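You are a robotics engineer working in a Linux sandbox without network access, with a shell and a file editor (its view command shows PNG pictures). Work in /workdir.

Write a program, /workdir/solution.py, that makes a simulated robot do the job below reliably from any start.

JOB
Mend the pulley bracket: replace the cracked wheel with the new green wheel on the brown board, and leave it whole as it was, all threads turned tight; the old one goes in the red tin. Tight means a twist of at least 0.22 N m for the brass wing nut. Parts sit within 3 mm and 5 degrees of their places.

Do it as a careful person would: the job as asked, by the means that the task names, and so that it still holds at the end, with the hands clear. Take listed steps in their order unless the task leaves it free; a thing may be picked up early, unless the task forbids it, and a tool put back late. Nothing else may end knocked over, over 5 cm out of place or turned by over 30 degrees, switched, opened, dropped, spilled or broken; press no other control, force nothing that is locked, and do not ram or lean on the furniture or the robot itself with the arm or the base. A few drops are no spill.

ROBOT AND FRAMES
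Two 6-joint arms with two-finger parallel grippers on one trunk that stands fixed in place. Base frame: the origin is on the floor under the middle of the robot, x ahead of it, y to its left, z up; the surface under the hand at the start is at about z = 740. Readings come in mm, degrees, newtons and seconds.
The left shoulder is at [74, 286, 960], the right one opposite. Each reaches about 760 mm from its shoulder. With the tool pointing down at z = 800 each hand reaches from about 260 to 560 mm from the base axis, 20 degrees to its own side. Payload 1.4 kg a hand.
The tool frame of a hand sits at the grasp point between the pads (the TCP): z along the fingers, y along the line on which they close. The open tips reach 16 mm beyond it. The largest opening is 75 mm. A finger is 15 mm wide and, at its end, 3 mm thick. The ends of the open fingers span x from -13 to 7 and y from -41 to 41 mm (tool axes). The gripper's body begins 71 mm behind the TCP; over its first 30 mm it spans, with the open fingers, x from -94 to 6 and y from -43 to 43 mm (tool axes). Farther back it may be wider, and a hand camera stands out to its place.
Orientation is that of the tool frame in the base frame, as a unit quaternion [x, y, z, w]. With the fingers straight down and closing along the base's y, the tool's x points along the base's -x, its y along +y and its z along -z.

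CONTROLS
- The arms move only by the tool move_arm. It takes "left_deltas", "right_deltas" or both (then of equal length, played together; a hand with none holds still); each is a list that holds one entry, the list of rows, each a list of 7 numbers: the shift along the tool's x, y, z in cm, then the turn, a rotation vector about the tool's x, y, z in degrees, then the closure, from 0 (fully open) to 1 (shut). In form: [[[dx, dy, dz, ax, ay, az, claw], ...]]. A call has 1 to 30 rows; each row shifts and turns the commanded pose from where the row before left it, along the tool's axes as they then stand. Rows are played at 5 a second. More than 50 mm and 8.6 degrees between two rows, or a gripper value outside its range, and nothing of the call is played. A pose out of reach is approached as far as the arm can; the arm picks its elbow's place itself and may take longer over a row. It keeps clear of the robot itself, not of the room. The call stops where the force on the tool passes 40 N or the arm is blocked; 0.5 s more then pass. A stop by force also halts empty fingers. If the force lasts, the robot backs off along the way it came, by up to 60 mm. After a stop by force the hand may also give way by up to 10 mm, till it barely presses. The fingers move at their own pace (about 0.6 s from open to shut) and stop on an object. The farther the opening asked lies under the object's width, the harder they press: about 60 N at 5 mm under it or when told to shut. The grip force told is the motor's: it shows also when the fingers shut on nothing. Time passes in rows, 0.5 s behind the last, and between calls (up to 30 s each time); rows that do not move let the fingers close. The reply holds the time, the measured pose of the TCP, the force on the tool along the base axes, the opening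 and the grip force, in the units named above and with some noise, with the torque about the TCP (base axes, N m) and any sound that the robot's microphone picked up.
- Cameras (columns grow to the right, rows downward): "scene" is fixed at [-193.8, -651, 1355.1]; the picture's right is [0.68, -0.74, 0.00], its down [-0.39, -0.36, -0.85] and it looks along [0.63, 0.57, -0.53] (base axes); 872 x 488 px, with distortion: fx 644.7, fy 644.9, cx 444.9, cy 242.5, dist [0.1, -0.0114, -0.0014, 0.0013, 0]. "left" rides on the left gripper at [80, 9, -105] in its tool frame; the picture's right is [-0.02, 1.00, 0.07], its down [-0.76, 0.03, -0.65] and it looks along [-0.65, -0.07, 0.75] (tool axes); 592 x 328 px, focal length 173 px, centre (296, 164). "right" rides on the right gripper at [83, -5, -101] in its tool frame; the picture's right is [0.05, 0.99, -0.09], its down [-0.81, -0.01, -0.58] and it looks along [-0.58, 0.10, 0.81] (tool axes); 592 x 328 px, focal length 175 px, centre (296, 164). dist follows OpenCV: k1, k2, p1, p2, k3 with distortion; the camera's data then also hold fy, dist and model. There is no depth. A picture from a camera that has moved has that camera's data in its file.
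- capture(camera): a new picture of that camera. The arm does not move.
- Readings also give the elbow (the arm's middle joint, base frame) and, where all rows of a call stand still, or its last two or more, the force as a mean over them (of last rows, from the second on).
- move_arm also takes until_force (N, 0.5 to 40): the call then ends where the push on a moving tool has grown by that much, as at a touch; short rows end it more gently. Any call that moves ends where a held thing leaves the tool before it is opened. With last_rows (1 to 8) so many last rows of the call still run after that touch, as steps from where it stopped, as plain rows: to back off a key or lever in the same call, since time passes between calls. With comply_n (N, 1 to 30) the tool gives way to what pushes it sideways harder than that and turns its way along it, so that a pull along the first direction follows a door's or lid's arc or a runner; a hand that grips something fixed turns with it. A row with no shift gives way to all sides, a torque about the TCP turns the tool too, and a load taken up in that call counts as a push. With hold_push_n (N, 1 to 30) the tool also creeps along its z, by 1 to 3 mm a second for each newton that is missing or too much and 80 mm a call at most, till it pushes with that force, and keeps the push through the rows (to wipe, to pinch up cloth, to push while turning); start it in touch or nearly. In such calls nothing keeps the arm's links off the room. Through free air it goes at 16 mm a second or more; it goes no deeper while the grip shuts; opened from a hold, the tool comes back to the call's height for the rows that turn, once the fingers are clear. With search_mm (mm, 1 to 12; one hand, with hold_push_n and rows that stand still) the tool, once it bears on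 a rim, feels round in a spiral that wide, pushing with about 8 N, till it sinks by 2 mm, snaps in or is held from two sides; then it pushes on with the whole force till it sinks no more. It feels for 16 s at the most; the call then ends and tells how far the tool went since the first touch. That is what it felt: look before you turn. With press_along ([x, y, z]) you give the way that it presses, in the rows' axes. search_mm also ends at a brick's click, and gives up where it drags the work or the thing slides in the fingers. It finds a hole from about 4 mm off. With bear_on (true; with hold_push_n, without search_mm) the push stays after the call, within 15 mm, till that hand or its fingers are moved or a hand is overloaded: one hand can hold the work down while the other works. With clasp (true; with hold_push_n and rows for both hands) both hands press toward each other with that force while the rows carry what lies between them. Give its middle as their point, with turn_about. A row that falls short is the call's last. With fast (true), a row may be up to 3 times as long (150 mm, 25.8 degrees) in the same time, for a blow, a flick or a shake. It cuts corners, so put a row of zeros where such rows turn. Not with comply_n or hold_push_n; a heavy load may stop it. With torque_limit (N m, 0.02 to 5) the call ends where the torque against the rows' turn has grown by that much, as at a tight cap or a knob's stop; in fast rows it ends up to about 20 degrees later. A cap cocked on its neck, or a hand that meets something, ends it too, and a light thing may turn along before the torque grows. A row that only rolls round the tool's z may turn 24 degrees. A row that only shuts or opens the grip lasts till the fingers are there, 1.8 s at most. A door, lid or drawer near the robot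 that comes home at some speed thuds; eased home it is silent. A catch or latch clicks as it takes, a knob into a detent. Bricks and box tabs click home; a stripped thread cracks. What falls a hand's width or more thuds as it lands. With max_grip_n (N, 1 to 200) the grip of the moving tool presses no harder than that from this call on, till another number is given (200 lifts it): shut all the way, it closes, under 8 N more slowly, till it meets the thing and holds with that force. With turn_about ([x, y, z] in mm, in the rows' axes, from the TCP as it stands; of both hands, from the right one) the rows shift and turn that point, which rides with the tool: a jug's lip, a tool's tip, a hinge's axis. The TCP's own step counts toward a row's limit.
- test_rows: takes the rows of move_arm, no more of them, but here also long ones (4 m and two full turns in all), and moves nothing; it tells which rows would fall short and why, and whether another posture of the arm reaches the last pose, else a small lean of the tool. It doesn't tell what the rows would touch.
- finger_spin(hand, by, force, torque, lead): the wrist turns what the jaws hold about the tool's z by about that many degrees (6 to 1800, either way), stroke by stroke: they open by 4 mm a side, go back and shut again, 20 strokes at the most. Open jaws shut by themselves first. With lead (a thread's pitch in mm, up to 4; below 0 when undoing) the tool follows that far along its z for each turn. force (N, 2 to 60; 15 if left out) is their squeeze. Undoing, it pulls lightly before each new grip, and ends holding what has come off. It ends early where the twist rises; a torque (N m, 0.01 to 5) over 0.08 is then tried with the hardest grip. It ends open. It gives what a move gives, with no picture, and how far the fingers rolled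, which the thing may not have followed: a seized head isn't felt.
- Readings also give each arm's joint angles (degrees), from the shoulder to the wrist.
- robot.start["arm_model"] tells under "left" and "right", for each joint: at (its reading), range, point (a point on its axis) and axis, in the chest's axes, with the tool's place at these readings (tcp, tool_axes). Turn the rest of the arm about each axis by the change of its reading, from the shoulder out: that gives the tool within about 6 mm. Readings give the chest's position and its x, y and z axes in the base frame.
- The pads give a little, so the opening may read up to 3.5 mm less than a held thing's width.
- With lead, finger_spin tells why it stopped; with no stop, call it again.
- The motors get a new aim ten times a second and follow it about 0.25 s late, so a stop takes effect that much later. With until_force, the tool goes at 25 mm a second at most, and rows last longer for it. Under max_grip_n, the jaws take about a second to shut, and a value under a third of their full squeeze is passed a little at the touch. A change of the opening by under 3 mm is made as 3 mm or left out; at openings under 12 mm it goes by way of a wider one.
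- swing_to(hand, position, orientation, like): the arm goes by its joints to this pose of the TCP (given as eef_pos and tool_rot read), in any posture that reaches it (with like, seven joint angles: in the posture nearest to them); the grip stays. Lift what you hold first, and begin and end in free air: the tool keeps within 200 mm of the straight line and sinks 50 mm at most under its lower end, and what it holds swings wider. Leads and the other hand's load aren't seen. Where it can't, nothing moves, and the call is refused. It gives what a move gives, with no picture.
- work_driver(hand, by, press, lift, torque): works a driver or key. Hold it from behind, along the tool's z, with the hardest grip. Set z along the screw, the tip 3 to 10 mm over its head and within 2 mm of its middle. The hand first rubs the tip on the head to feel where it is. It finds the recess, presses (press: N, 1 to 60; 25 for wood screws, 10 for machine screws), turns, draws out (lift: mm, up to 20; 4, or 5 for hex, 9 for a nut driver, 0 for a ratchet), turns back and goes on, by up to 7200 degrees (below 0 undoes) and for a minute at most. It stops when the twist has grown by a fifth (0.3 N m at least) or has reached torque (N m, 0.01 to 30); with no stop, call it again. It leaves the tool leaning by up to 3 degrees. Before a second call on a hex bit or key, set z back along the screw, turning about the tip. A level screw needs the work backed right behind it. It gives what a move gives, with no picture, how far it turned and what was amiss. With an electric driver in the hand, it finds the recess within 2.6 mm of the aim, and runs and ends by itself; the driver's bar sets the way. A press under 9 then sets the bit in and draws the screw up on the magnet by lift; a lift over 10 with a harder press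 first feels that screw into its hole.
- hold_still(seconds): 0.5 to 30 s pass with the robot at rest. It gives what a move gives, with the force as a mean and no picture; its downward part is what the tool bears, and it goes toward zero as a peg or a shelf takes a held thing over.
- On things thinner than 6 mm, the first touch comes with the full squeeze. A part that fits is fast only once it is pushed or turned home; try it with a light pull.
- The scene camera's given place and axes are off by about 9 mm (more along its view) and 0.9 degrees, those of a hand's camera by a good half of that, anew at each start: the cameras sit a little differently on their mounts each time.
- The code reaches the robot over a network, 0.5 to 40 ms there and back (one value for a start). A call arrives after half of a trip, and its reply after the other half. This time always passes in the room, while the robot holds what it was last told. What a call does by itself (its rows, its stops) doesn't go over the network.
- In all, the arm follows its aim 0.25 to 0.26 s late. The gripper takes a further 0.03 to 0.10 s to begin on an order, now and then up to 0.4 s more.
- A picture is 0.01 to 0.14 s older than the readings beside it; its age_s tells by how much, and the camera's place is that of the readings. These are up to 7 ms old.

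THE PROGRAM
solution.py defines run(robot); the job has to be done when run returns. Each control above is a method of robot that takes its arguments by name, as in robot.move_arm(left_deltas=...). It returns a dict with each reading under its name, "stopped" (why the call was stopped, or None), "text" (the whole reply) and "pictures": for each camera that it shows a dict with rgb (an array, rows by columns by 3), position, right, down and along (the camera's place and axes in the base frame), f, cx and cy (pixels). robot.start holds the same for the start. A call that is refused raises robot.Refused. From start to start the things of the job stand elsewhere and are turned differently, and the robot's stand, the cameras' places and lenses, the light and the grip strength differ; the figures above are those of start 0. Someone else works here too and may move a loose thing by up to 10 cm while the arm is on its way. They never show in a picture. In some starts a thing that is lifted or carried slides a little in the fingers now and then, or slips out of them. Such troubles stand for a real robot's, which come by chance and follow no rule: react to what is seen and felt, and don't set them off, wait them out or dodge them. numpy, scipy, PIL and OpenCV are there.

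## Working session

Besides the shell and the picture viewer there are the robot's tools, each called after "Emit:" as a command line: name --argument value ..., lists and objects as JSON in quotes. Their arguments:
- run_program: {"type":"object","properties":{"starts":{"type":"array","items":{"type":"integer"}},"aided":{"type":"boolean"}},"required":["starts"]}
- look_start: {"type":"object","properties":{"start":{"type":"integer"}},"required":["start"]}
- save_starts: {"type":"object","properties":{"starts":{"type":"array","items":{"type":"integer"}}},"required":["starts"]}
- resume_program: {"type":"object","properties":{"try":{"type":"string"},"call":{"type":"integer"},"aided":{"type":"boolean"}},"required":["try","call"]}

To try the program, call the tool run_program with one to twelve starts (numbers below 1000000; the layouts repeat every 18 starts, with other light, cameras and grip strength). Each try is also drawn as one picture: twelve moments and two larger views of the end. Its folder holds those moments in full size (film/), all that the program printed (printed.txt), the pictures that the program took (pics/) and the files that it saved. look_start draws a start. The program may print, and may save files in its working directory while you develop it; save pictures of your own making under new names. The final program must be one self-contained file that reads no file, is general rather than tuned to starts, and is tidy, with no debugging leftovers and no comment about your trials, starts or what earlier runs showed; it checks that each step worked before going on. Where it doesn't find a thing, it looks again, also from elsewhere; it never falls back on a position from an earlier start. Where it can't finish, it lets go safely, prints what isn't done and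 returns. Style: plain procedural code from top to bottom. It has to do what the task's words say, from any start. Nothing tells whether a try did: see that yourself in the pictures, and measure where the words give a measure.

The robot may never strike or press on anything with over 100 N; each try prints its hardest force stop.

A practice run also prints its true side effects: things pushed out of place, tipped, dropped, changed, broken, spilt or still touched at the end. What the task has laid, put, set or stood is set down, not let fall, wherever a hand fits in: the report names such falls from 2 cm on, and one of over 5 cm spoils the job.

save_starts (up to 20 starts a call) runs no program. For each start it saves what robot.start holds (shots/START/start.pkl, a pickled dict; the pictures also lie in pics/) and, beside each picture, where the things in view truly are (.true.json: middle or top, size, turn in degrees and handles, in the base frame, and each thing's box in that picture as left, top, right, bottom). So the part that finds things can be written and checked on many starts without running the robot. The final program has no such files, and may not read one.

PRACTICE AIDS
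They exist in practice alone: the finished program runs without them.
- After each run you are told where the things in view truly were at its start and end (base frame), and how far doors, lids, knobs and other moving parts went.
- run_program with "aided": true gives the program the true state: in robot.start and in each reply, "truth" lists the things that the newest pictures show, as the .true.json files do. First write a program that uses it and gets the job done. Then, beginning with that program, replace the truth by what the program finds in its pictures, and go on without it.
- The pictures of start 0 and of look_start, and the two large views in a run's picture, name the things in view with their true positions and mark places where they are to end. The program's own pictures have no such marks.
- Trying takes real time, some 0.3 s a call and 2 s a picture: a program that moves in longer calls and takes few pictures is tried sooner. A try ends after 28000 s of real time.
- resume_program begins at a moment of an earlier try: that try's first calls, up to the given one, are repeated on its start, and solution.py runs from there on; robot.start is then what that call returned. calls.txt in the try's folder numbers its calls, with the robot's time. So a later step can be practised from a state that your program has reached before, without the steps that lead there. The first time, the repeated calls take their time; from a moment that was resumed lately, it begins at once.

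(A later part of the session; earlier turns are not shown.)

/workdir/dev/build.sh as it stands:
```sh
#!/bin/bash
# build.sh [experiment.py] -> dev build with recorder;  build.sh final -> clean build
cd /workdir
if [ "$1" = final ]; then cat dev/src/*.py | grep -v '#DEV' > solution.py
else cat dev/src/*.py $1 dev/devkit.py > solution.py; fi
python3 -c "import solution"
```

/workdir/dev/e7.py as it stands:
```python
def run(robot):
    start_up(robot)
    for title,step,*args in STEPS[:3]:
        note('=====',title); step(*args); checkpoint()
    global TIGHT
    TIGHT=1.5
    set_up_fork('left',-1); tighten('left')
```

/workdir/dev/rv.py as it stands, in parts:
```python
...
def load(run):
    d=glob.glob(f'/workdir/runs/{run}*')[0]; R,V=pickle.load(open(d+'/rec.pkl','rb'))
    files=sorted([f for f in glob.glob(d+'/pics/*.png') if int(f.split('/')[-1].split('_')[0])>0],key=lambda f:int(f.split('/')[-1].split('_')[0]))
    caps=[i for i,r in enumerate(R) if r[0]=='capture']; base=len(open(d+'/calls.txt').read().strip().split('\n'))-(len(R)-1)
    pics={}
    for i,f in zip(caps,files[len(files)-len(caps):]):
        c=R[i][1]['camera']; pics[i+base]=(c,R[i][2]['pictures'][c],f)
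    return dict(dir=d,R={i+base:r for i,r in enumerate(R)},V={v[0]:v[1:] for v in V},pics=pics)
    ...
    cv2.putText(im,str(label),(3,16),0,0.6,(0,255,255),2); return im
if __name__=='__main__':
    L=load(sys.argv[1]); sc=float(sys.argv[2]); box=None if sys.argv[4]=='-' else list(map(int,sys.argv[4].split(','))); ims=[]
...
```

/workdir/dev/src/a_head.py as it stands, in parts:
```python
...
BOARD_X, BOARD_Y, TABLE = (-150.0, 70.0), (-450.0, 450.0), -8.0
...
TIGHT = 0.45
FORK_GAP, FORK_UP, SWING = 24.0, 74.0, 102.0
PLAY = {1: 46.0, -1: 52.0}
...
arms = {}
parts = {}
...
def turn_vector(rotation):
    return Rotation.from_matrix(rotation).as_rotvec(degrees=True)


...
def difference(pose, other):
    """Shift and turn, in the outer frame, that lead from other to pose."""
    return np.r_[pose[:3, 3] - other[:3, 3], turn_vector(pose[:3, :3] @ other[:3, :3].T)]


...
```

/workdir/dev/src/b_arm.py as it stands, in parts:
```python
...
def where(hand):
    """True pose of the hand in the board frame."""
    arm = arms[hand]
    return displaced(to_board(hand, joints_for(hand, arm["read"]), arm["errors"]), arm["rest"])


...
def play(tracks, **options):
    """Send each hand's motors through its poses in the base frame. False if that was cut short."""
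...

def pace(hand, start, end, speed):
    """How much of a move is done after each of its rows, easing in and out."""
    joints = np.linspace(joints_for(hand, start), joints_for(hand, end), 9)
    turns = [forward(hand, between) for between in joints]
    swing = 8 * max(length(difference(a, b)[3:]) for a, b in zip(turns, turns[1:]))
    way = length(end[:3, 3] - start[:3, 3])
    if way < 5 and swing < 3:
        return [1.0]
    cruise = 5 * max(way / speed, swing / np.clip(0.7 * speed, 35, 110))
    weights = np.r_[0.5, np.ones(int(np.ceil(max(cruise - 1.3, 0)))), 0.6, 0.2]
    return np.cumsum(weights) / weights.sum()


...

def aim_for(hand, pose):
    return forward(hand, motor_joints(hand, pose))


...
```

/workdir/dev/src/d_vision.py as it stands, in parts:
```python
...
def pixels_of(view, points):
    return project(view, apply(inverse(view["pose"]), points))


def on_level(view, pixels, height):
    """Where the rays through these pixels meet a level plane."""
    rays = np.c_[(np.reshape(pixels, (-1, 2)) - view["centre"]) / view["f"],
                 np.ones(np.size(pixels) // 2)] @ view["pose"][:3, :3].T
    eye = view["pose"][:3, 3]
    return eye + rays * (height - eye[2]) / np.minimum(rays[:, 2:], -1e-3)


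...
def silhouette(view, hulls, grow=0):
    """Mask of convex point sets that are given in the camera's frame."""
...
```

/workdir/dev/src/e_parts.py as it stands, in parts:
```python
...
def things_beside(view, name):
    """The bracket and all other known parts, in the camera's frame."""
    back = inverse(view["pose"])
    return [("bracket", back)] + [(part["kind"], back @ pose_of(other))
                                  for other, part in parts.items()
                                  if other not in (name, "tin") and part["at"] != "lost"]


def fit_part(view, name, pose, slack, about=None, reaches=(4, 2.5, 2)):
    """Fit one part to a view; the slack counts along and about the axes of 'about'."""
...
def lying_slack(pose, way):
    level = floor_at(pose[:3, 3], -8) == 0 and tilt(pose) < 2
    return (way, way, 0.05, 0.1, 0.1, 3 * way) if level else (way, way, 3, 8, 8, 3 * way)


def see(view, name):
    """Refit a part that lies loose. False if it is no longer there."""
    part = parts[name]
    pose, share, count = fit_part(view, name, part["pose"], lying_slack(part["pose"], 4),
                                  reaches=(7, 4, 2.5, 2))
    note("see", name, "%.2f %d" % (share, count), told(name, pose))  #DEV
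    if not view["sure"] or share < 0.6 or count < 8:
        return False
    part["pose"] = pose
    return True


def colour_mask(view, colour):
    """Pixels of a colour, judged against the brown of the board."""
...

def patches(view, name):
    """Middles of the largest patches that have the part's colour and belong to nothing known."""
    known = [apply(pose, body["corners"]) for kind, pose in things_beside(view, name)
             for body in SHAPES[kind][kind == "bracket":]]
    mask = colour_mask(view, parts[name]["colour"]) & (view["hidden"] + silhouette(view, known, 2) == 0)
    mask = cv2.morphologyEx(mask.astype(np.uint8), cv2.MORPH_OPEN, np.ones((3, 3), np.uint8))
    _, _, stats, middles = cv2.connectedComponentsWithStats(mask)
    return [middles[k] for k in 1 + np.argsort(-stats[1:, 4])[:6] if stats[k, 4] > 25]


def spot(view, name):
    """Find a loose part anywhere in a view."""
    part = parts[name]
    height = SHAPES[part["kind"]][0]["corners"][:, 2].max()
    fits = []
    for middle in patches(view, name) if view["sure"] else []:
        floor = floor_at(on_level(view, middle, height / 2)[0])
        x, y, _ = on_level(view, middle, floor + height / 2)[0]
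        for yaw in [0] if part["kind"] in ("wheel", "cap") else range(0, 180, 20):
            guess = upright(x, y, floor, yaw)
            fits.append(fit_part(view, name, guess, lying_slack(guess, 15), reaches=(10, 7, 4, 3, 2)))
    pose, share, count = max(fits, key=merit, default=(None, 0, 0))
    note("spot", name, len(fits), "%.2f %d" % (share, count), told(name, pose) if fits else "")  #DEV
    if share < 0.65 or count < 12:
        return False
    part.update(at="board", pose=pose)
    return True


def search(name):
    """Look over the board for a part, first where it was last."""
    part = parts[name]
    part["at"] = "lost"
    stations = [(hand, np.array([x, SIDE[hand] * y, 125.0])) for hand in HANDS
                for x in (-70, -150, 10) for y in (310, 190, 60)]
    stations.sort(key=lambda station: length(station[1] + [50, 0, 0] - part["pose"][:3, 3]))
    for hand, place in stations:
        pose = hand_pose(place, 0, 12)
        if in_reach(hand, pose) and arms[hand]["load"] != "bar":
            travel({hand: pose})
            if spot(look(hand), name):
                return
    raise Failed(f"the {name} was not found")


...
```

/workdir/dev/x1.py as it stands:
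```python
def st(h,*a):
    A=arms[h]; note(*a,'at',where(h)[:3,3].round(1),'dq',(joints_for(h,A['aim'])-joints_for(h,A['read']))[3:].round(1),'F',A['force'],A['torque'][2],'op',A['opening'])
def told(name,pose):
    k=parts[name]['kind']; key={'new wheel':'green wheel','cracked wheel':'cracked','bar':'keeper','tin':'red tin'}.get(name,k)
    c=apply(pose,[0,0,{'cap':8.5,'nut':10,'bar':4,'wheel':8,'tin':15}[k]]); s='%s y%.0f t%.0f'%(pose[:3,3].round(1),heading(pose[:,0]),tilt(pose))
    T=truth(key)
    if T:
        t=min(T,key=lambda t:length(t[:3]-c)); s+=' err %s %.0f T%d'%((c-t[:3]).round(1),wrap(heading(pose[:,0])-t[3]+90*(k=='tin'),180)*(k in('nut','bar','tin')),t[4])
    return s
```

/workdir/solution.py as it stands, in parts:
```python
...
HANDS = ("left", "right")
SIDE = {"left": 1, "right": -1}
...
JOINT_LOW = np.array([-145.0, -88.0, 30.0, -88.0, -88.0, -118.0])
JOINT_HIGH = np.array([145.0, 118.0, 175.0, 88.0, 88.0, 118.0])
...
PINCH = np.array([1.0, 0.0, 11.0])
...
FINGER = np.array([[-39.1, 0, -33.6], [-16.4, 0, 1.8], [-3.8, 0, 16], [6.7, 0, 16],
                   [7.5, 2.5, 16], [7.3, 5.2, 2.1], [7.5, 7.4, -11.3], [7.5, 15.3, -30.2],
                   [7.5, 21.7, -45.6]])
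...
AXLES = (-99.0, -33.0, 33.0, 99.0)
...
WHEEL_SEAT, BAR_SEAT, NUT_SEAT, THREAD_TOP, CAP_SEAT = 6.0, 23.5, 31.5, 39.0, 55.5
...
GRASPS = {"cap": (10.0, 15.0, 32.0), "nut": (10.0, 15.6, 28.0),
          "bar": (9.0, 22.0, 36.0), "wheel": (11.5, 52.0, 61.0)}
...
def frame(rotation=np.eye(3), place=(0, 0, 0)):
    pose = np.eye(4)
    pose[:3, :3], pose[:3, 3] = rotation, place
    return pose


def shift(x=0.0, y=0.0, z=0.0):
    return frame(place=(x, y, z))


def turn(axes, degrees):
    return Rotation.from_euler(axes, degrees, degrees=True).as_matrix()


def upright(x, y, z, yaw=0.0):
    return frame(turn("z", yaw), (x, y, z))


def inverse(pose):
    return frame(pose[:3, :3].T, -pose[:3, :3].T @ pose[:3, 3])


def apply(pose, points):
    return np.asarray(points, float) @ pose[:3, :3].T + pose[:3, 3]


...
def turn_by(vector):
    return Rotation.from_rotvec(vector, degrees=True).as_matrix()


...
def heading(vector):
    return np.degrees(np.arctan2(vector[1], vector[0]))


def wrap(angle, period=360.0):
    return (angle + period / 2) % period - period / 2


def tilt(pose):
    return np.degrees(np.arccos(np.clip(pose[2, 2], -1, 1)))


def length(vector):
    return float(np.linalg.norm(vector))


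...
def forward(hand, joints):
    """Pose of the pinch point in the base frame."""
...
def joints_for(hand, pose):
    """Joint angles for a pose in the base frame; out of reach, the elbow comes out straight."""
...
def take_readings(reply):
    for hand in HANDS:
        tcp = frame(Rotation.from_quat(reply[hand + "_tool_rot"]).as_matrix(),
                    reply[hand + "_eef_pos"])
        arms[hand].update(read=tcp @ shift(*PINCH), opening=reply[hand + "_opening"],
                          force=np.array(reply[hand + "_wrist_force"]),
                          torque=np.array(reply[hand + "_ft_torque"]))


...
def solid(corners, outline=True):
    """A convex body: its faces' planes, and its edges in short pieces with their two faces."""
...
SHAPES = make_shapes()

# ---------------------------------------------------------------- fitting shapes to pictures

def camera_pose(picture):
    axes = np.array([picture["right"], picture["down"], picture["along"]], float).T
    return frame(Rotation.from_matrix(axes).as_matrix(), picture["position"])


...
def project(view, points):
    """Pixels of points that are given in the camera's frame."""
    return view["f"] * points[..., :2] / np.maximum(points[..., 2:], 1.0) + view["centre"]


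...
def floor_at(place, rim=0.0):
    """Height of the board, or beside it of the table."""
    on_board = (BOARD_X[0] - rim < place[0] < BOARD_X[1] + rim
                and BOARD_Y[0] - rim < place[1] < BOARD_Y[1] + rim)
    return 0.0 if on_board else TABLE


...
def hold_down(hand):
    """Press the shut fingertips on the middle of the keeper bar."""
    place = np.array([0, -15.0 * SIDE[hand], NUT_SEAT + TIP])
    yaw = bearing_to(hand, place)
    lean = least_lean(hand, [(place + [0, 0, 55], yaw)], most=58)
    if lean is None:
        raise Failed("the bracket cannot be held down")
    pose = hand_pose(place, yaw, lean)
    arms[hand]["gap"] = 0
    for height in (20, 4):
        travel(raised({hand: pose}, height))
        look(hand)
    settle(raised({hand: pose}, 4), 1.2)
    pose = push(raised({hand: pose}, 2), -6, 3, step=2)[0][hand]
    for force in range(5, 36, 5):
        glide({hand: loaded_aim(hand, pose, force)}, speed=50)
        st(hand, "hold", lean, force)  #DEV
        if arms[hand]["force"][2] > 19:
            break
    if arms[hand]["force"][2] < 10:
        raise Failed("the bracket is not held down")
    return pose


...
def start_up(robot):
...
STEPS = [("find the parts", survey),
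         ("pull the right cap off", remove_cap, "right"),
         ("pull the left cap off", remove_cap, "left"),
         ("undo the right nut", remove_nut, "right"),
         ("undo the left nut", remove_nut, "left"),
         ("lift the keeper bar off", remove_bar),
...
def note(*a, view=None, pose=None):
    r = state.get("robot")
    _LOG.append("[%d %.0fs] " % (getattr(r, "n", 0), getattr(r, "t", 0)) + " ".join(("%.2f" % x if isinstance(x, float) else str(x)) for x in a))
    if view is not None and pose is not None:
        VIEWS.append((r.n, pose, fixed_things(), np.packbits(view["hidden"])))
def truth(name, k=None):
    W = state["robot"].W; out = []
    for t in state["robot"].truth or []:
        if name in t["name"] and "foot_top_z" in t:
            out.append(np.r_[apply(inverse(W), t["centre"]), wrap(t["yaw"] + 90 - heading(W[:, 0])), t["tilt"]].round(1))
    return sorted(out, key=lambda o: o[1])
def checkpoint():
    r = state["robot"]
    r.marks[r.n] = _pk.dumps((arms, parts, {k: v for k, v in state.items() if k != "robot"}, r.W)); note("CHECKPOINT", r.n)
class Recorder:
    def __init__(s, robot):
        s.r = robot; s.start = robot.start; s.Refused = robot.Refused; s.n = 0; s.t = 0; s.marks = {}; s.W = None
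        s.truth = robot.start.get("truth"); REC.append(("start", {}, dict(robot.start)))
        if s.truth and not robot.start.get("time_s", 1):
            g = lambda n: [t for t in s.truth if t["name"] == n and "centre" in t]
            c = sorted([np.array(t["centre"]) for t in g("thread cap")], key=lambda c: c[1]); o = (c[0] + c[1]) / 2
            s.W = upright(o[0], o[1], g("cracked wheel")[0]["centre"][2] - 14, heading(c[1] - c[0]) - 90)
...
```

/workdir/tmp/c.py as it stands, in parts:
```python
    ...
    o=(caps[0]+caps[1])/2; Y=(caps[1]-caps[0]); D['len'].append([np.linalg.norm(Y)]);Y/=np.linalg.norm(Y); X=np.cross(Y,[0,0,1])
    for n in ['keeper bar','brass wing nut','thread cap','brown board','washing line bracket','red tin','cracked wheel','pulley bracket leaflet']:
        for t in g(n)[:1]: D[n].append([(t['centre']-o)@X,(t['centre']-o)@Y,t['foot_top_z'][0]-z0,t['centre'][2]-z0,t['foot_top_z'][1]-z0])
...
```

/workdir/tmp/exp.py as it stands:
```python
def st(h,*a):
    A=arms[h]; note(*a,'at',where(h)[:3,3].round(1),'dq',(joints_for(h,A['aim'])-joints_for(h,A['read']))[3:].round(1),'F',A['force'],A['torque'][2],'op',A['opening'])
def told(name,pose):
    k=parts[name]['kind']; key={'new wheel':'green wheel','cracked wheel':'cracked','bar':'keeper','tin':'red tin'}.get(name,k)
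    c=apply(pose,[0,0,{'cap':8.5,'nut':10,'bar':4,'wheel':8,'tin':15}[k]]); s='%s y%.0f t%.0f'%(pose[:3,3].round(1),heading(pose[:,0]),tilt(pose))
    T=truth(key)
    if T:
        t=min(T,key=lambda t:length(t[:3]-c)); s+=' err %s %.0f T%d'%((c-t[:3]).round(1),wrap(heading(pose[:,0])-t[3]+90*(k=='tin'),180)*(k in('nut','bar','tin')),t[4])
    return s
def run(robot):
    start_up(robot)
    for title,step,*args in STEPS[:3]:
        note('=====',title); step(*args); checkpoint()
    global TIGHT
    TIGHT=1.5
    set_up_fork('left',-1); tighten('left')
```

```bash
cd /workdir && cat > dev/fake.py <<'E'
"""crude offline stand-in: python3 dev/fake.py START [event...]; writes tmp/fake/START/log.txt.  events: drop:NAME:K[:side] move:NAME slide:NAME"""
import sys,os,json,pickle; sys.path.insert(0,'/workdir'); os.environ['OMP_NUM_THREADS']=os.environ['OPENBLAS_NUM_THREADS']='1'
import solution as S
from solution import *
cv2.setNumThreads(1)
COL={'cap':(25,25,28),'nut':(200,140,35),'bar':(200,200,212),'wheel':(50,140,95),'tin':(200,65,60)}
def layout(s):
    T=[]
    for c in ('scene','left','right'):
        J=json.load(open(f'/workdir/shots/{s}/pics/000_{c}.true.json')); T+=J if isinstance(J,list) else J['things']
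    g=lambda n:[t for t in T if t['name']==n and 'foot_top_z' in t]
    b=g('keeper bar')[0]; W=upright(*b['centre'][:2],b['centre'][2]-27,wrap(b['yaw']+90,180)); iw=inverse(W)
    t=g('red tin')[0]; w=min((apply(iw,t['centre']) for t in g('green wheel')),key=lambda c:c[1])
    return W,upright(*apply(iw,t['centre'])[:2],0,t['yaw']-heading(W[:,0])),frame(turn('y',14*(74<w[0]<90)),w-[0,0,8])
class Fake:
    class Refused(Exception): pass
    def __init__(s,n,events):
        s.rng=np.random.default_rng(n); s.s0=pickle.load(open(f'/workdir/shots/{n%18}/start.pkl','rb')); s.W,tin,new=layout(n%18); s.t=0; s.ev=[e.split(':') for e in events]; s.warn=set()
        s.P={'bar':['bar',shift(0,0,BAR_SEAT)],'tin':['tin',tin],'new':['wheel',new]}
        for y in AXLES: s.P['old' if y==-33 else 'w%d'%y]=['wheel',shift(0,y,6)]
        s.H={}; s.thread={}; s.stuck={}
        for h in HANDS:
            s.P[h+'cap']=['cap',shift(0,SIDE[h]*155,CAP_SEAT)]; s.P[h+'nut']=['nut',shift(0,SIDE[h]*155,NUT_SEAT)]; s.thread[h]=0.; s.stuck[h+'cap']=True
            T=frame(Rotation.from_quat(s.s0[h+'_tool_rot']).as_matrix(),s.s0[h+'_eef_pos'])
            s.H[h]=dict(cmd=T,dz=0,op=75.,load=None,tq=0,off=np.r_[0,0,0,s.rng.uniform(-3.5,3.5,3)],mount=inverse(T@shift(*PINCH))@camera_pose(s.s0['pictures'][h]))
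        s.start=s.reply()
    def true(s,h): A=s.H[h]; return shift(z=A['dz'])@inverse(s.W)@forward(h,joints_for(h,A['cmd']@shift(*PINCH))+A['off'])
    def say(s,*a):
        if a[:2] not in s.warn: s.warn.add(a[:2]); S.note('!!FAKE',*a)
    def reply(s,stop=None):
        r={'stopped':stop,'text':'time_s','time_s':s.t,'pictures':{}}
        for h,A in s.H.items():
            r.update({h+'_eef_pos':(A['cmd'][:3,3]+[0,0,A['dz']]).round(1),h+'_tool_rot':Rotation.from_matrix(A['cmd'][:3,:3]).as_quat().round(3),h+'_opening':A['op'],h+'_wrist_force':[0,0,round(3.2*A['dz']+s.rng.normal(0,.5),1)],h+'_ft_torque':[0,0,round(A['tq'],2)]})
        nm=lambda n,k:{'old':'cracked wheel'}.get(n,{'wheel':'green wheel','cap':'thread cap','nut':'brass wing nut','bar':'keeper bar','tin':'red tin'}[k])
        r['truth']=[dict(name=nm(n,k),centre=apply(s.W@p,[0,0,{'cap':8.5,'nut':10,'bar':4,'wheel':8,'tin':15}[k]]),yaw=heading((s.W@p)[:,0])-90*(k!='tin'),tilt=tilt(p),foot_top_z=0) for n,(k,p) in s.P.items()]
        return r
    def support(s,n,k,p):
        x,y=p[:2,3]; on=abs(x)<3
        if k=='wheel': return 6 if on and abs(y)<110 else 4 if length(p[:2,3]-s.P['tin'][1][:2,3])<25 else floor_at(p[:3,3])
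        return {'bar':BAR_SEAT,'nut':THREAD_TOP,'cap':CAP_SEAT}[k] if on else 0
    def row(s,h,row):
        A=s.H[h]; before=s.true(h); A['cmd']=A['cmd']@frame(turn_by(row[3:6]),np.array(row[:3])*10); A['dz']=0; T=s.true(h); want=75*(1-row[6])
        q=joints_for(h,A['cmd']@shift(*PINCH))
        for j in range(6):
            if not (16 if j==2 else JOINT_LOW[j]-1)<q[j]<JOINT_HIGH[j]+1: s.say('reach '+h,j,q.round(0),T[:3,3].round(0))
        if A['load'] and want>A['op']: A['load']=None
        if not A['load']:
            for n,(k,p) in s.P.items():
                d=apply(inverse(p),T[:3,3])
                if k!='tin' and want<GRASPS[k][1]<A['op'] and abs(d[0])<6 and (k=='bar' or abs(d[1])<6) and 0<d[2]<16: A.update(load=n,grip=inverse(T)@p,op=GRASPS[k][1]-1)
        nut=s.P[h+'nut']; onstud=length(nut[1][:2,3]-[0,SIDE[h]*155])<3 and nut[1][2,3]<40; da=0
        if not A['load']:
            A['op']=want; A['tq']=0
            if abs(T[0,3])<11 and want<5 and abs(T[1,3])<140 and s.P['bar'][1][2,3]>20: A['dz']=max(0,40.5-T[2,3])
            if onstud and length(T[:2,3]-nut[1][:2,3])<6 and T[2,3]<nut[1][2,3]+26:
                o=wrap(heading(T[:,1])-heading(nut[1][:,0]),180); o0=wrap(heading(before[:,1])-heading(nut[1][:,0]),180)
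                if before[2,3]>=nut[1][2,3]+26 and abs(o)>50: s.say('fork on wing',int(s.t),o)
                da=o-np.clip(o,-55,45)
        else:
            n=A['load']; k,p=s.P[n]; new=T@A['grip']
            if k=='nut' and onstud and s.thread[h]<2160:
                A['dz']=p[2,3]-new[2,3]; da=wrap(heading(T[:,1])-heading(before[:,1]))
            else:
                A['dz']=max(0,s.support(n,k,new)-new[2,3])
                if s.stuck.get(n):
                    A['dz']=CAP_SEAT-new[2,3]
                    if A['dz']<-6: s.stuck[n]=False; A['dz']=0
                elif k=='cap' and new[2,3]>40 and A['dz']>4: s.stuck[n]=True
                s.P[n][1]=s.true(h)@A['grip']
                for e in list(s.ev):
                    if e[1]==n and e[0] in('drop','slide') and length(T[:2,3]-before[:2,3])>5:
                        e[2]=int(e[2])-1
                        if e[2]<=0:
                            s.ev.remove(e); s.say(e[0],n)
                            if e[0]=='slide': A['grip']=shift(1.5,0,2.5)@A['grip']; break
                            for B in s.H.values():
                                if B['load']==n: B['load']=None; B['op']=0
                            s.P[n][1]=upright(min(new[0,3],-60),new[1,3]+10,0,s.rng.uniform(-1,1)*(5 if k=='bar' else 180))
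                            if len(e)>3: s.P[n][1]=s.P[n][1]@frame(turn('y',float(e[3])),(0,0,float(e[4])))
                            return 'the held thing left the tool'
        if da:
            s.thread[h]=min(s.thread[h]+da,2160); A['tq']=max(-s.thread[h],0)*.03
            if s.thread[h]<-8 and not A['load']: s.say('fork hit seat',h); da+=-8-s.thread[h]; s.thread[h]=-8
            nut[1]=upright(0,SIDE[h]*155,NUT_SEAT+s.thread[h]/288,heading(nut[1][:,0])+da)
        for e in list(s.ev):
            if e[0]=='move' and length(T[:3,3]-s.P[e[1]][1][:3,3])<70: s.ev.remove(e); s.P[e[1]][1]=shift(float(e[2]),float(e[3]))@s.P[e[1]][1]; s.P[e[1]][1][2,3]=floor_at(s.P[e[1]][1][:3,3]); s.say('moved',e[1])
    def move_arm(s,fast=False,torque_limit=None,**kw):
        D={h:kw[h+'_deltas'][0] for h in HANDS if h+'_deltas' in kw}; n=len(list(D.values())[0]); assert all(len(d)==n for d in D.values()) and 0<n<=30
        for d in D.values():
            for r in d:
                if length(r[:3])>5*(1+2*fast) or length(r[3:6])>8.6*(1+2*fast) or not 0<=r[6]<=1: raise s.Refused('row '+str(r))
        s.t+=.5
        for i in range(n):
            s.t+=.2
            for h,d in D.items():
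                stop=s.row(h,d[i])
                if stop or torque_limit and s.H[h]['tq']>torque_limit: return s.reply(stop or 'torque')
        return s.reply()
    def hold_still(s,seconds): s.t+=seconds; return s.reply()
    def capture(s,camera):
        A=s.H[camera]; p0=s.s0['pictures'][camera]; C=inverse(s.true(camera)@A['mount']); K=2; v={'f':p0['f']*K,'centre':np.array([296,164])*K-.5}
        B=[(b,C,(165,115,85) if i==0 else (215,160,115) if b['corners'][:,2].max()==5.7 else (160,165,175)) for i,b in enumerate(SHAPES['bracket'])]
        B+=[(b,C@p@shift(z=.02*(i>0)),(225,205,180) if n=='old' and not i else (60,60,60) if i and k!='nut' else COL[k]) for n,(k,p) in s.P.items() for i,b in enumerate(SHAPES[k])]
        B+=[(solid((np.vstack([FINGER,[7.5,0,-45]])+[0,A['op']/2,0])*[1,q,1]-PINCH,False),inverse(A['mount']),(35,35,35)) for q in (-1,1)][:0]
        im=np.full((328*K,592*K,3),(185,160,135),'u1'); Z=np.zeros(im.shape[:2],'f4')
        for b,T,col in B:
            eye=np.r_[inverse(T)[:3,3],1]
            for pl in b['planes'][b['planes']@eye>0]:
                Q=apply(T,b['corners'][np.abs(b['corners']@pl[:3]+pl[3])<5e-3]); f,k=Q[Q[:,2]>10],Q[Q[:,2]<=10]
                if len(f)==0 or len(Q)<3: continue
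                Q=np.vstack([f]+[a+(c-a)*(10-a[2])/(c[2]-a[2]) for a in f for c in k]); u=project(v,Q)
                x0,y0=np.maximum(u.min(0).astype(int),0); x1,y1=np.minimum(u.max(0).astype(int)+2,[592*K,328*K])
                if x1<=x0 or y1<=y0: continue
                xs,ys=np.arange(x0,x1,dtype='f4')[None],np.arange(y0,y1,dtype='f4')[:,None]; H=cv2.convexHull(u.astype('f4'))[:,0]; m=np.ones((y1-y0,x1-x0),bool)
                if len(H)<3: continue
                for a,c in zip(H,np.roll(H,-1,0)): m&=(c[0]-a[0])*(ys-a[1])>=(c[1]-a[1])*(xs-a[0])
                n=T[:3,:3]@pl[:3]; w=(n[0]*(xs-v['centre'][0])/v['f']+n[1]*(ys-v['centre'][1])/v['f']+n[2])/(n@Q[0])*(.7 if col==COL['tin'] else 1)*(.5 if b is SHAPES['bracket'][0] else 1)
                m&=w>Z[y0:y1,x0:x1]; Z[y0:y1,x0:x1][m]=w[m]; im[y0:y1,x0:x1][m]=np.array(col)*(.72+.28*abs((inverse(C)[:3,:3]@n)[2]))
        for q in (-1,1): cv2.fillPoly(im,[(project(v,apply(inverse(A['mount']),(np.vstack([FINGER,[-60,20,-70],[-60,0,-70]])+[0,A['op']/2,0])*[1,q,1]-PINCH))*16).astype('i4')],(35,35,35),shift=4)
        im=cv2.GaussianBlur(cv2.resize(im,(592,328),interpolation=cv2.INTER_AREA),(0,0),.5); cv2.imwrite('last.png',im[...,::-1])
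        G=shift(z=A['dz'])@A['cmd']@shift(*PINCH)@A['mount']
        return {'text':'taken','pictures':{camera:dict(rgb=im,position=G[:3,3],right=G[:3,0],down=G[:3,1],along=G[:3,2],f=p0['f'],cx=296,cy=164)}}
if __name__=='__main__':
    n=int(sys.argv[1]); d=f'/workdir/tmp/fake/{n}'; os.makedirs(d,exist_ok=True); os.chdir(d); F=Fake(n,sys.argv[2:]); S.run(F)
    L=open('log.txt').read().split('\n')
    print(n,'t %.0f'%F.t,[l for l in L if '=====' in l][-1],'thread',[int(t) for t in F.thread.values()],'caps',list(F.stuck.values()),*['\n   '+l[:150] for l in L if '!!' in l])
E
cat > dev/e8.py <<'E'
def run(robot):
    start_up(robot)
    for title,step,*args in STEPS:
        note('=====',title); step(*args); checkpoint()
E
cat dev/x1.py dev/e8.py > tmp/exp.py; dev/build.sh tmp/exp.py; time python3 dev/fake.py 8
```

```text
    reply = state["robot"].move_arm(**deltas, fast=fast, **options)
  File "/workdir/solution.py", line 1416, in call
    r = getattr(s.r, name)(**kw); s.n += 1; s.t = r.get("time_s", s.t); s.truth = r.get("truth", s.truth); s.last = r
  File "/workdir/dev/fake.py", line 91, in move_arm
    if length(r[:3])>5*(1+2*fast) or length(r[3:6])>8.6*(1+2*fast) or not 0<=r[6]<=1: raise s.Refused('row '+str(r))
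                                                                                      ^^^^^^^^^^^^^^^^^^^^^^^^^^^^^^
Fake.Refused: row [-0.01, -0.09, -0.03, -6.6, 0.1, -25.0, 0.6799999999999999]

8 t 103     note('=====',title); step(*args); checkpoint() thread [0, 1071] caps [False, False]
real	0m7.815s
user	0m7.521s
sys	0m0.159s
```

```bash
cd /workdir && sed -i 's/24.0, 74.0, 102.0/24.0, 74.0, 100.0/' dev/src/a_head.py && sed -i 's/25\.6/25.1/' dev/src/g_job.py && sed -i "s/if '=====' in l\]/if '] =====' in l]/" dev/fake.py && dev/build.sh tmp/exp.py; time python3 dev/fake.py 8; grep -v 'look\|push' tmp/fake/8/log.txt | sed 's/  */ /g' | cut -c1-170 | tail -30
```

```text
8 t 593 [433 575s] ===== push the left cap on thread [-13, -14] caps [True, True]
[393 539s] nut 0.96 [ 0.1 155. 32. ] y167 t0 err [0.1 0. 0.2] 0 T0
[394 539s] nut 0.96 [ 0.1 155. 32. ] y167 t0 err [0.1 0. 0.2] 0 T0
[395 539s] nut 0.96 [ 0.1 155. 32. ] y167 t0 err [0.1 0. 0.2] 0 T0
[396 539s] nut 0.96 [ 0.1 155. 32. ] y167 t0 err [0.1 0. 0.2] 0 T0
[400 549s] seated True -6.77 [array([ 0. , -155. , 41.5, 100.2, 0. ]), array([ -0. , 155. , 41.5, -112.5, 0. ])] at [ -0.1 155.1 41.4] dq [0. 0. 0.] F [ 0. 0. -2.8] 0.25 
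[401 549s] tighten -8.27 -113.90 at [ -0. 155. 41.4] dq [ 0.1 0. -0.1] F [ 0. 0. -4.3] 0.30 op 14.60
[402 550s] tighten -9.77 -115.50 at [ 0. 155. 41.4] dq [ 0. -0. -0.] F [ 0. 0. -4.7] 0.34 op 14.60
[403 551s] tighten -11.27 -116.90 at [ 0.1 154.9 41.4] dq [ 0.2 -0. -0. ] F [ 0. 0. -3.9] 0.39 op 14.60
[404 551s] tighten -12.77 -118.50 at [ 0.1 154.9 41.4] dq [ 0.2 -0. -0. ] F [ 0. 0. -3.9] 0.43 op 14.60
[405 552s] tighten -14.27 -120.00 at [ 0. 155. 41.4] dq [ 0.2 -0.1 -0. ] F [ 0. 0. -3.5] 0.48 op 14.60
[411 557s] CHECKPOINT 411
[413 560s] see right cap 1.00 34 [-120.4 -195.3 0. ] y-0 t0 err [-0.1 -0.2 0. ] -0 T0
[415 561s] see right cap 1.00 37 [-120.4 -195.2 0. ] y-2 t0 err [-0.1 -0.1 0. ] -0 T0
[417 562s] grip right cap 14.00 1.00 [-120.5 -195.1 0. ] y-2 t0 err [-0.2 -0. 0. ] -0 T0 [ -0.3 -0.1 -10.3]
[419 565s] load right cap 1.00 16 1.00 [-0.4 -0.2 0.3 -0.5 1.1 0. ] [ 0.1 -155.4 77.4] y-5 t0 err [-0.3 -0.4 0.8] -0 T0
[421 566s] load right cap 1.00 16 1.00 [-0.3 -0.2 0.2 -0.5 1.1 0. ] [ -0.1 -155. 66.9] y-5 t0 err [-0.4 -0.3 0.8] -0 T0
[425 569s] thread right cap 0 0 [56.3] [ -0.1 -155. 56.3] y-5 t0 err [-0.5 -0.3 0.8] -0 T0
[429 572s] cap [ -0.1 -155. 56.3] y-5 t0 err [-0.4 -0.2 0.8] -0 T0 at [ 0.2 -154.9 66.6] dq [-1.9 0. 0.1] F [ 0. 0. 29.6] 0 op 14.00
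[433 575s] see right cap 1.00 33 [ 0.6 -154.7 55.5] y3 t0 err [ 0.3 -0. 0. ] 0 T0
[433 575s] CHECKPOINT 433
[435 578s] see left cap 1.00 30 [-120.1 195.2 0. ] y3 t0 err [-0.1 0.1 0. ] 0 T0
[437 579s] see left cap 1.00 34 [-120.2 195.3 0. ] y4 t0 err [-0.2 0.2 0. ] 0 T0
[439 580s] grip left cap 14.00 1.00 [-120.2 195.1 0. ] y4 t0 err [-0.2 -0. 0. ] 0 T0 [ -0.3 0.1 -10.5]
[441 584s] load left cap 1.00 14 1.00 [ 0.1 -0.1 -0.4 0.5 2.3 -0. ] [ 0.3 154.8 77.5] y2 t0 err [0.2 0.2 0.3] 0 T0
[443 585s] load left cap 1.00 14 1.00 [ 0.2 -0.1 -0.5 0.5 2.5 -0. ] [ -0.1 155. 67.2] y2 t0 err [0. 0.2 0.4] 0 T0
[447 587s] thread left cap 0 0 [55.9] [ 0. 155. 55.9] y2 t0 err [0.1 0.3 0.4] 0 T0
[451 590s] cap [ 0. 155. 55.9] y2 t0 err [0.2 0.3 0.4] 0 T0 at [ 0.4 154.9 66.5] dq [-1.8 0. 0. ] F [ 0. 0. 27.9] 0 op 14.00
[455 593s] see left cap 1.00 29 [ 0.4 154.8 55.5] y1 t0 err [0.4 0.1 0. ] 0 T0
[455 593s] CHECKPOINT 455
[455 593s] real 33.20 cpu 33.12
real	0m33.696s
user	0m33.066s
sys	0m0.204s
```

```bash
cd /workdir
seq 0 17 | xargs -P2 -I{} sh -c 'python3 dev/fake.py {} | grep -v "^  [F ][i ][l ][e^a-z~ ]\|^$" | tail -4 | cut -c1-200'
```

```text
    resting = {OTHER[hand]: hold_down(OTHER[hand])}
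    raise Failed("the bracket is not held down")
solution.Failed: the bracket is not held down
1 t 34 [16 15s] ===== pull the right cap off thread [0, 0] caps [True, True]
    resting = {OTHER[hand]: hold_down(OTHER[hand])}
    raise Failed("the bracket is not held down")
solution.Failed: the bracket is not held down
0 t 36 [16 16s] ===== pull the right cap off thread [0, 0] caps [True, True]
3 t 582 [424 564s] ===== push the left cap on thread [-13, -14] caps [True, True]
2 t 610 [446 592s] ===== push the left cap on thread [-14, -14] caps [True, True] 
   [311 411s] !!FAKE reach right 2 [14. 79. 14. 90.  3. 17.] [  -1. -154.   66.] 
   [311 411s] !!FAKE reach right 3 [14. 79. 14. 90.  3. 17.] [  -1. -154.   66.] 
   [407 554s] !!FAKE reach left 2 [-20.  78.  14.  88.  11.  52.] [ -3. 157.  66.]
    resting = {OTHER[hand]: hold_down(OTHER[hand])}
    raise Failed("the bracket is not held down")
solution.Failed: the bracket is not held down
5 t 61 [45 44s] ===== pull the left cap off thread [0, 0] caps [True, False]
    note('=====',title); step(*args); checkpoint()
    raise Failed("the tin was not reached")
solution.Failed: the tin was not reached
4 t 294 [178 253s] ===== put the cracked wheel in the tin thread [2160, 2160] caps [False, False]
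    ~~~~~~~~~^^^^^^^^^^^^^^^^^^^^^^
    raise Failed(f"the {name} could not be reached")
solution.Failed: the new wheel could not be reached
6 t 296 [196 271s] ===== fit the new wheel thread [2160, 2160] caps [False, False]
7 t 595 [433 577s] ===== push the left cap on thread [-13, -13] caps [True, True]
8 t 593 [433 575s] ===== push the left cap on thread [-13, -14] caps [True, True]
    note('=====',title); step(*args); checkpoint()
    raise Failed("the tin was not reached")
solution.Failed: the tin was not reached
9 t 295 [181 254s] ===== put the cracked wheel in the tin thread [2160, 2160] caps [False, False]
    ~~~~~~~~^^^^^^^^^^^^^^
    raise Failed(f"the fingers missed the {name}")
solution.Failed: the fingers missed the new wheel
11 t 274 [197 269s] ===== fit the new wheel thread [2160, 2160] caps [False, False]
10 t 610 [447 592s] ===== push the left cap on thread [-13, -14] caps [True, True]
12 t 591 [433 573s] ===== push the left cap on thread [-14, -14] caps [True, True]
13 t 583 [424 565s] ===== push the left cap on thread [-13, -14] caps [True, True] 
   [385 527s] !!FAKE reach left 2 [-26.  77.  14.  84.   7.  52.] [ -8. 158.  66.]
14 t 579 [423 561s] ===== push the left cap on thread [-13, -13] caps [True, True]
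15 t 580 [421 562s] ===== push the left cap on thread [-13, -13] caps [True, True]
    resting = {OTHER[hand]: hold_down(OTHER[hand])}
    raise Failed("the bracket is not held down")
solution.Failed: the bracket is not held down
17 t 60 [45 43s] ===== pull the left cap off thread [0, 0] caps [True, False]
16 t 588 [424 570s] ===== push the left cap on thread [-13, -14] caps [True, True] 
   [386 534s] !!FAKE reach left 2 [-31.  79.  14.  86.  10.  62.] [ -6. 157.  67.]
```

```bash
cd /workdir && cat > dev/fl <<'E'
#!/bin/bash
sed 's/array//g; s/  */ /g; s/\[ /[/g; s/ \]/]/g; s/\. / /g; s/\.\]/]/g; s/ ,/,/g; s/-0\([] ,]\)/0\1/g' /workdir/tmp/fake/$1/log.txt | cut -c1-${2:-160}
E
chmod +x dev/fl; sed -i 's/s\/ ,\/,\/g/s\/ ,\/,\/g; s\/-0\\([] ,]\\)\/0\\1\/g/' dev/lg; dev/fl 4 | grep 'tin' | head -8; dev/fl 6 | grep 'new wh' | head -8; dev/fl 11 | grep 'new wh' | head -7; dev/fl 2 | grep -B7 FAKE | head -9
```

```text
[8 7s] spot tin 9 0.50 113 [-47 363.5 0] y112 t0 err [-13 5.5 0] 90 T0
[10 8s] spot tin 9 0.68 84 [-28.5 370.9 0] y112 t0 err [5.5 12.9 0] -90 T0
[178 253s] ===== put the cracked wheel in the tin
[187 266s] see tin 0.35 93 [-24.9 372.4 0] y112 t0 err [9.1 14.4 0] 90 T0
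[189 268s] spot tin 9 0.50 101 [-46.9 363.4 0] y112 t0 err [-12.9 5.4 0] 90 T0
[191 270s] spot tin 18 0.37 24 [-17.5 342.4 0] y87 t0 err [16.5 -15.6 0] 65 T0
[193 272s] spot tin 9 0.68 84 [-28.5 370.9 0] y112 t0 err [5.5 13 0] -90 T0
[195 274s] see tin 0.36 96 [-24.9 372.4 0] y112 t0 err [9.1 14.4 0] 90 T0
[16 15s] spot new wheel 1 0.70 28 [80.1 -274.4 -8.2] y-1 t7 err [-2.7 -0.2 -5.1] 0 T14
[196 271s] ===== fit the new wheel
[199 274s] see new wheel 0.50 45 [80.5 -273.9 -8.9] y0 t7 err [-2.1 0 -5.8] 0 T14
[202 277s] spot new wheel 1 0.70 37 [80.2 -274.4 -7.1] y0 t7 err [-2.6 -0.2 -3.9] 0 T14
[204 279s] see new wheel 0.49 43 [80.7 -274.2 -9] y0 t6 err [-1.9 -0.2 -5.8] 0 T14
[207 282s] spot new wheel 1 0.70 38 [79.9 -274.5 -6.6] y-3 t7 err [-3 -0.2 -3.5] 0 T14
[209 284s] see new wheel 0.50 43 [80.1 -274.1 -8.5] y-2 t7 err [-2.5 -0.2 -5.4] 0 T14
[212 287s] spot new wheel 1 0.66 36 [81 -274.3 -7.7] y-10 t8 err [-1.9 -0.3 -4.6] 0 T14
[16 14s] spot new wheel 1 1.00 110 [-66.5 -340.5 0] y0 t0 err [-0.4 0.1 1] 0 T0
[197 269s] ===== fit the new wheel
[200 272s] see new wheel 1.00 144 [-66.7 -340.4 0] y-1 t0 err [-0.6 0.2 1] 0 T0
[202 273s] see new wheel 1.00 152 [-66.8 -340.3 0] y0 t0 err [-0.7 0.3 1] 0 T0
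 fetch_wheel("new wheel", hand, (0, y))
solution.Failed: the fingers missed the new wheel
[308 411s] nut 0.93 [0 -155 32.5] y20 t0 err [0 0 0.1] 0 T0
[309 411s] look right 0.98 687 [0.43 -0.76 0.01 0.66 0.25 -0.01]
[309 411s] nut 0.93 [0 -155 32.5] y20 t0 err [0 0 0.1] 0 T0
[310 411s] look right 0.98 687 [0.43 -0.76 0.01 0.66 0.24 -0.01]
[310 411s] nut 0.93 [0 -155 32.5] y20 t0 err [0 0 0.1] 0 T0
[311 411s] look right 0.98 687 [0.43 -0.76 0.01 0.66 0.24 -0.01]
[311 411s] nut 0.93 [0 -155 32.5] y20 t0 err [0 0 0.1] 0 T0
[311 411s] !!FAKE reach right 2 [14 79 14 90 3 17] [-1 -154 66]
[311 411s] !!FAKE reach right 3 [14 79 14 90 3 17] [-1 -154 66]
```

```bash
cd /workdir && python3 - <<'E'
p='dev/src/b_arm.py'; s=open(p).read()
a=s.index('def pace('); b=s.index('def aim_for')
s=s[:a]+'''def between(start, end, share):
    """A pose on the way from start to end; the hand swings round by its front."""
    yaws = [wrap(heading(pose[:, 1]) - 90) for pose in (start, end)]
    first, last = (turn("z", -yaw) @ pose[:3, :3] for yaw, pose in zip(yaws, (start, end)))
    leaning = turn_by(share * turn_vector(last @ first.T)) @ first
    return frame(turn("z", np.interp(share, (0, 1), yaws)) @ leaning,
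                 (start + share * (end - start))[:3, 3])


def pace(start, end, speed):
    """How much of a move is done after each of its rows, easing in and out."""
    half = difference(between(start, end, 0.5), start)
    way, swing = 2 * length(half[:3]), 2 * length(half[3:])
    if way < 5 and swing < 3:
        return [1.0]
    cruise = 5 * max(way / speed, swing / np.clip(0.7 * speed, 35, 110))
    weights = np.r_[0.5, np.ones(int(np.ceil(max(cruise - 1.3, 0)))), 0.6, 0.2]
    return np.cumsum(weights) / weights.sum()


def glide(*stops, speed=160.0):
    """Go straight from stop to stop; each holds poses in the base frame, by hand."""
    tracks = {hand: [arms[hand]["aim"]] for hand in stops[0]}
    for stop in stops:
        shares = max((pace(tracks[hand][-1], stop[hand], speed) for hand in stop), key=len)
        for hand in stop:
            tracks[hand] += [between(tracks[hand][-1], stop[hand], share) for share in shares]
    return play({hand: track[1:] for hand, track in tracks.items()})


'''+s[b:]
open(p,'w').write(s)
p='dev/src/e_parts.py'; s=open(p).read()
a=s.index('def patches('); b=s.index('def search(')
s=s[:a]+'''def patches(view, name):
    """Rims of the largest patches that have the part's colour and belong to nothing known.

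    With each comes a mask of the rim pixels beside which something may cover the part."""
    known = [apply(pose, body["corners"]) for kind, pose in things_beside(view, name)
             for body in SHAPES[kind][kind == "bracket":]]
    blocked = np.pad((view["hidden"] | silhouette(view, known, 1))[1:-1, 1:-1], 1, constant_values=1)
    mask = (colour_mask(view, parts[name]["colour"]) & (blocked == 0)).astype(np.uint8)
    mask = cv2.morphologyEx(mask, cv2.MORPH_CLOSE, np.ones((3, 3), np.uint8))
    rims = cv2.findContours(mask, cv2.RETR_EXTERNAL, cv2.CHAIN_APPROX_NONE)[0]
    blocked = cv2.dilate(blocked, np.ones((5, 5), np.uint8))
    return [(rim[:, 0], blocked[rim[:, 0, 1], rim[:, 0, 0]] > 0)
            for rim in sorted(rims, key=cv2.contourArea)[-4:] if cv2.contourArea(rim) > 25]


def lying_pose(kind, x, y, yaw):
    """How a part lies at a place; a wheel may lean on the board's far edge."""
    over = x - BOARD_X[1]
    if kind == "wheel" and 0 < over < 22:
        slope = -TABLE / (26 + over)
        return frame(turn("y", np.degrees(np.arcsin(slope))), (x, y, -over * slope))
    return upright(x, y, floor_at((x, y)), yaw)


def fit_patch(view, kind, rim, cut, yaw):
    """The lying pose at which a part's shape spans the patch, and how many pixels it is off."""
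    corners = np.vstack([body["corners"] for body in SHAPES[kind]])
    ways = np.array([turn("z", angle)[:2, 0] for angle in range(0, 360, 15)]).T
    spans, open_ended = (rim @ ways).max(axis=0), cut[(rim @ ways).argmax(axis=0)]

    def misfit(place):
        over = (pixels_of(view, apply(lying_pose(kind, *place), corners)) @ ways).max(axis=0) - spans
        return np.where(open_ended & (over > 0), 0.1 * over, over)

    middle = on_level(view, rim.mean(axis=0), corners[:, 2].mean())[0]
    result = least_squares(misfit, [*middle[:2], yaw], loss="soft_l1", max_nfev=20)
    return lying_pose(kind, *result.x), np.abs(result.fun).mean()


def spot(view, name):
    """Find a loose part anywhere in a view."""
    part = parts[name]
    yaws = [0] if part["kind"] in ("wheel", "cap") else range(0, 180, 45)
    guesses = [fit_patch(view, part["kind"], rim, cut, yaw)
               for rim, cut in patches(view, name) for yaw in yaws]
    fits = [fit_part(view, name, pose, lying_slack(pose, 2)) for pose, off in guesses if off < 2.5]
    pose, share, count = max(fits, key=merit, default=(None, 0, 0))
    note("spot", name, np.round([g[1] for g in guesses], 1), "%.2f %d" % (share, count), told(name, pose) if fits else "")  #DEV
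    if not view["sure"] or share < 0.6 or count < 12:
        return False
    part.update(at="board", pose=pose)
    return True


'''+s[b:]
s=s.replace("(way, way, 3, 8, 8, 3 * way)","(way, way, 1, 3, 3, 3 * way)")
s=s.replace('''    pose, share, count = fit_part(view, name, part["pose"], lying_slack(part["pose"], 4),
                                  reaches=(7, 4, 2.5, 2))''','''    pose, share, count = fit_part(view, name, part["pose"], lying_slack(part["pose"], 3))''')
open(p,'w').write(s)
p='dev/fake.py'; s=open(p).read()
s=s.replace("(k=='bar' or abs(d[1])<6)","abs(d[1])<(170 if k=='bar' else 6)").replace("if abs(T[0,3])<11 and want<5","if abs(T[0,3])<45 and want<5")
open(p,'w').write(s)
E
dev/build.sh tmp/exp.py; cat > dev/fk <<'E'
#!/bin/bash
echo "$@" | tr ' ' '\n' | tr ',' ' ' | xargs -P2 -I{} sh -c 'python3 /workdir/dev/fake.py {} | grep "^[0-9]\|^solution\|Error\|Refused\|FAKE" | tail -5 | cut -c1-200'
E
chmod +x dev/fk; dev/fk 0 1 2 4 5 6; cat dev/x1.py dev/e7.py > tmp/exp.py; dev/build.sh tmp/exp.py
```

```text
solution.Failed: the bar is out of reach
1 t 235 [153 235s] ===== lift the keeper bar off thread [2160, 2160] caps [False, False]
0 t 600 [439 582s] ===== push the left cap on thread [-14, -14] caps [True, True]
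2 t 610 [447 592s] ===== push the left cap on thread [-13, -13] caps [True, True]
4 t 595 [433 576s] ===== push the left cap on thread [-14, -14] caps [True, True]
solution.Failed: the left nut did not come tight
5 t 519 [338 445s] ===== tighten the left nut thread [442, -14] caps [False, False]
6 t 596 [439 578s] ===== push the left cap on thread [-14, -14] caps [True, True]
```

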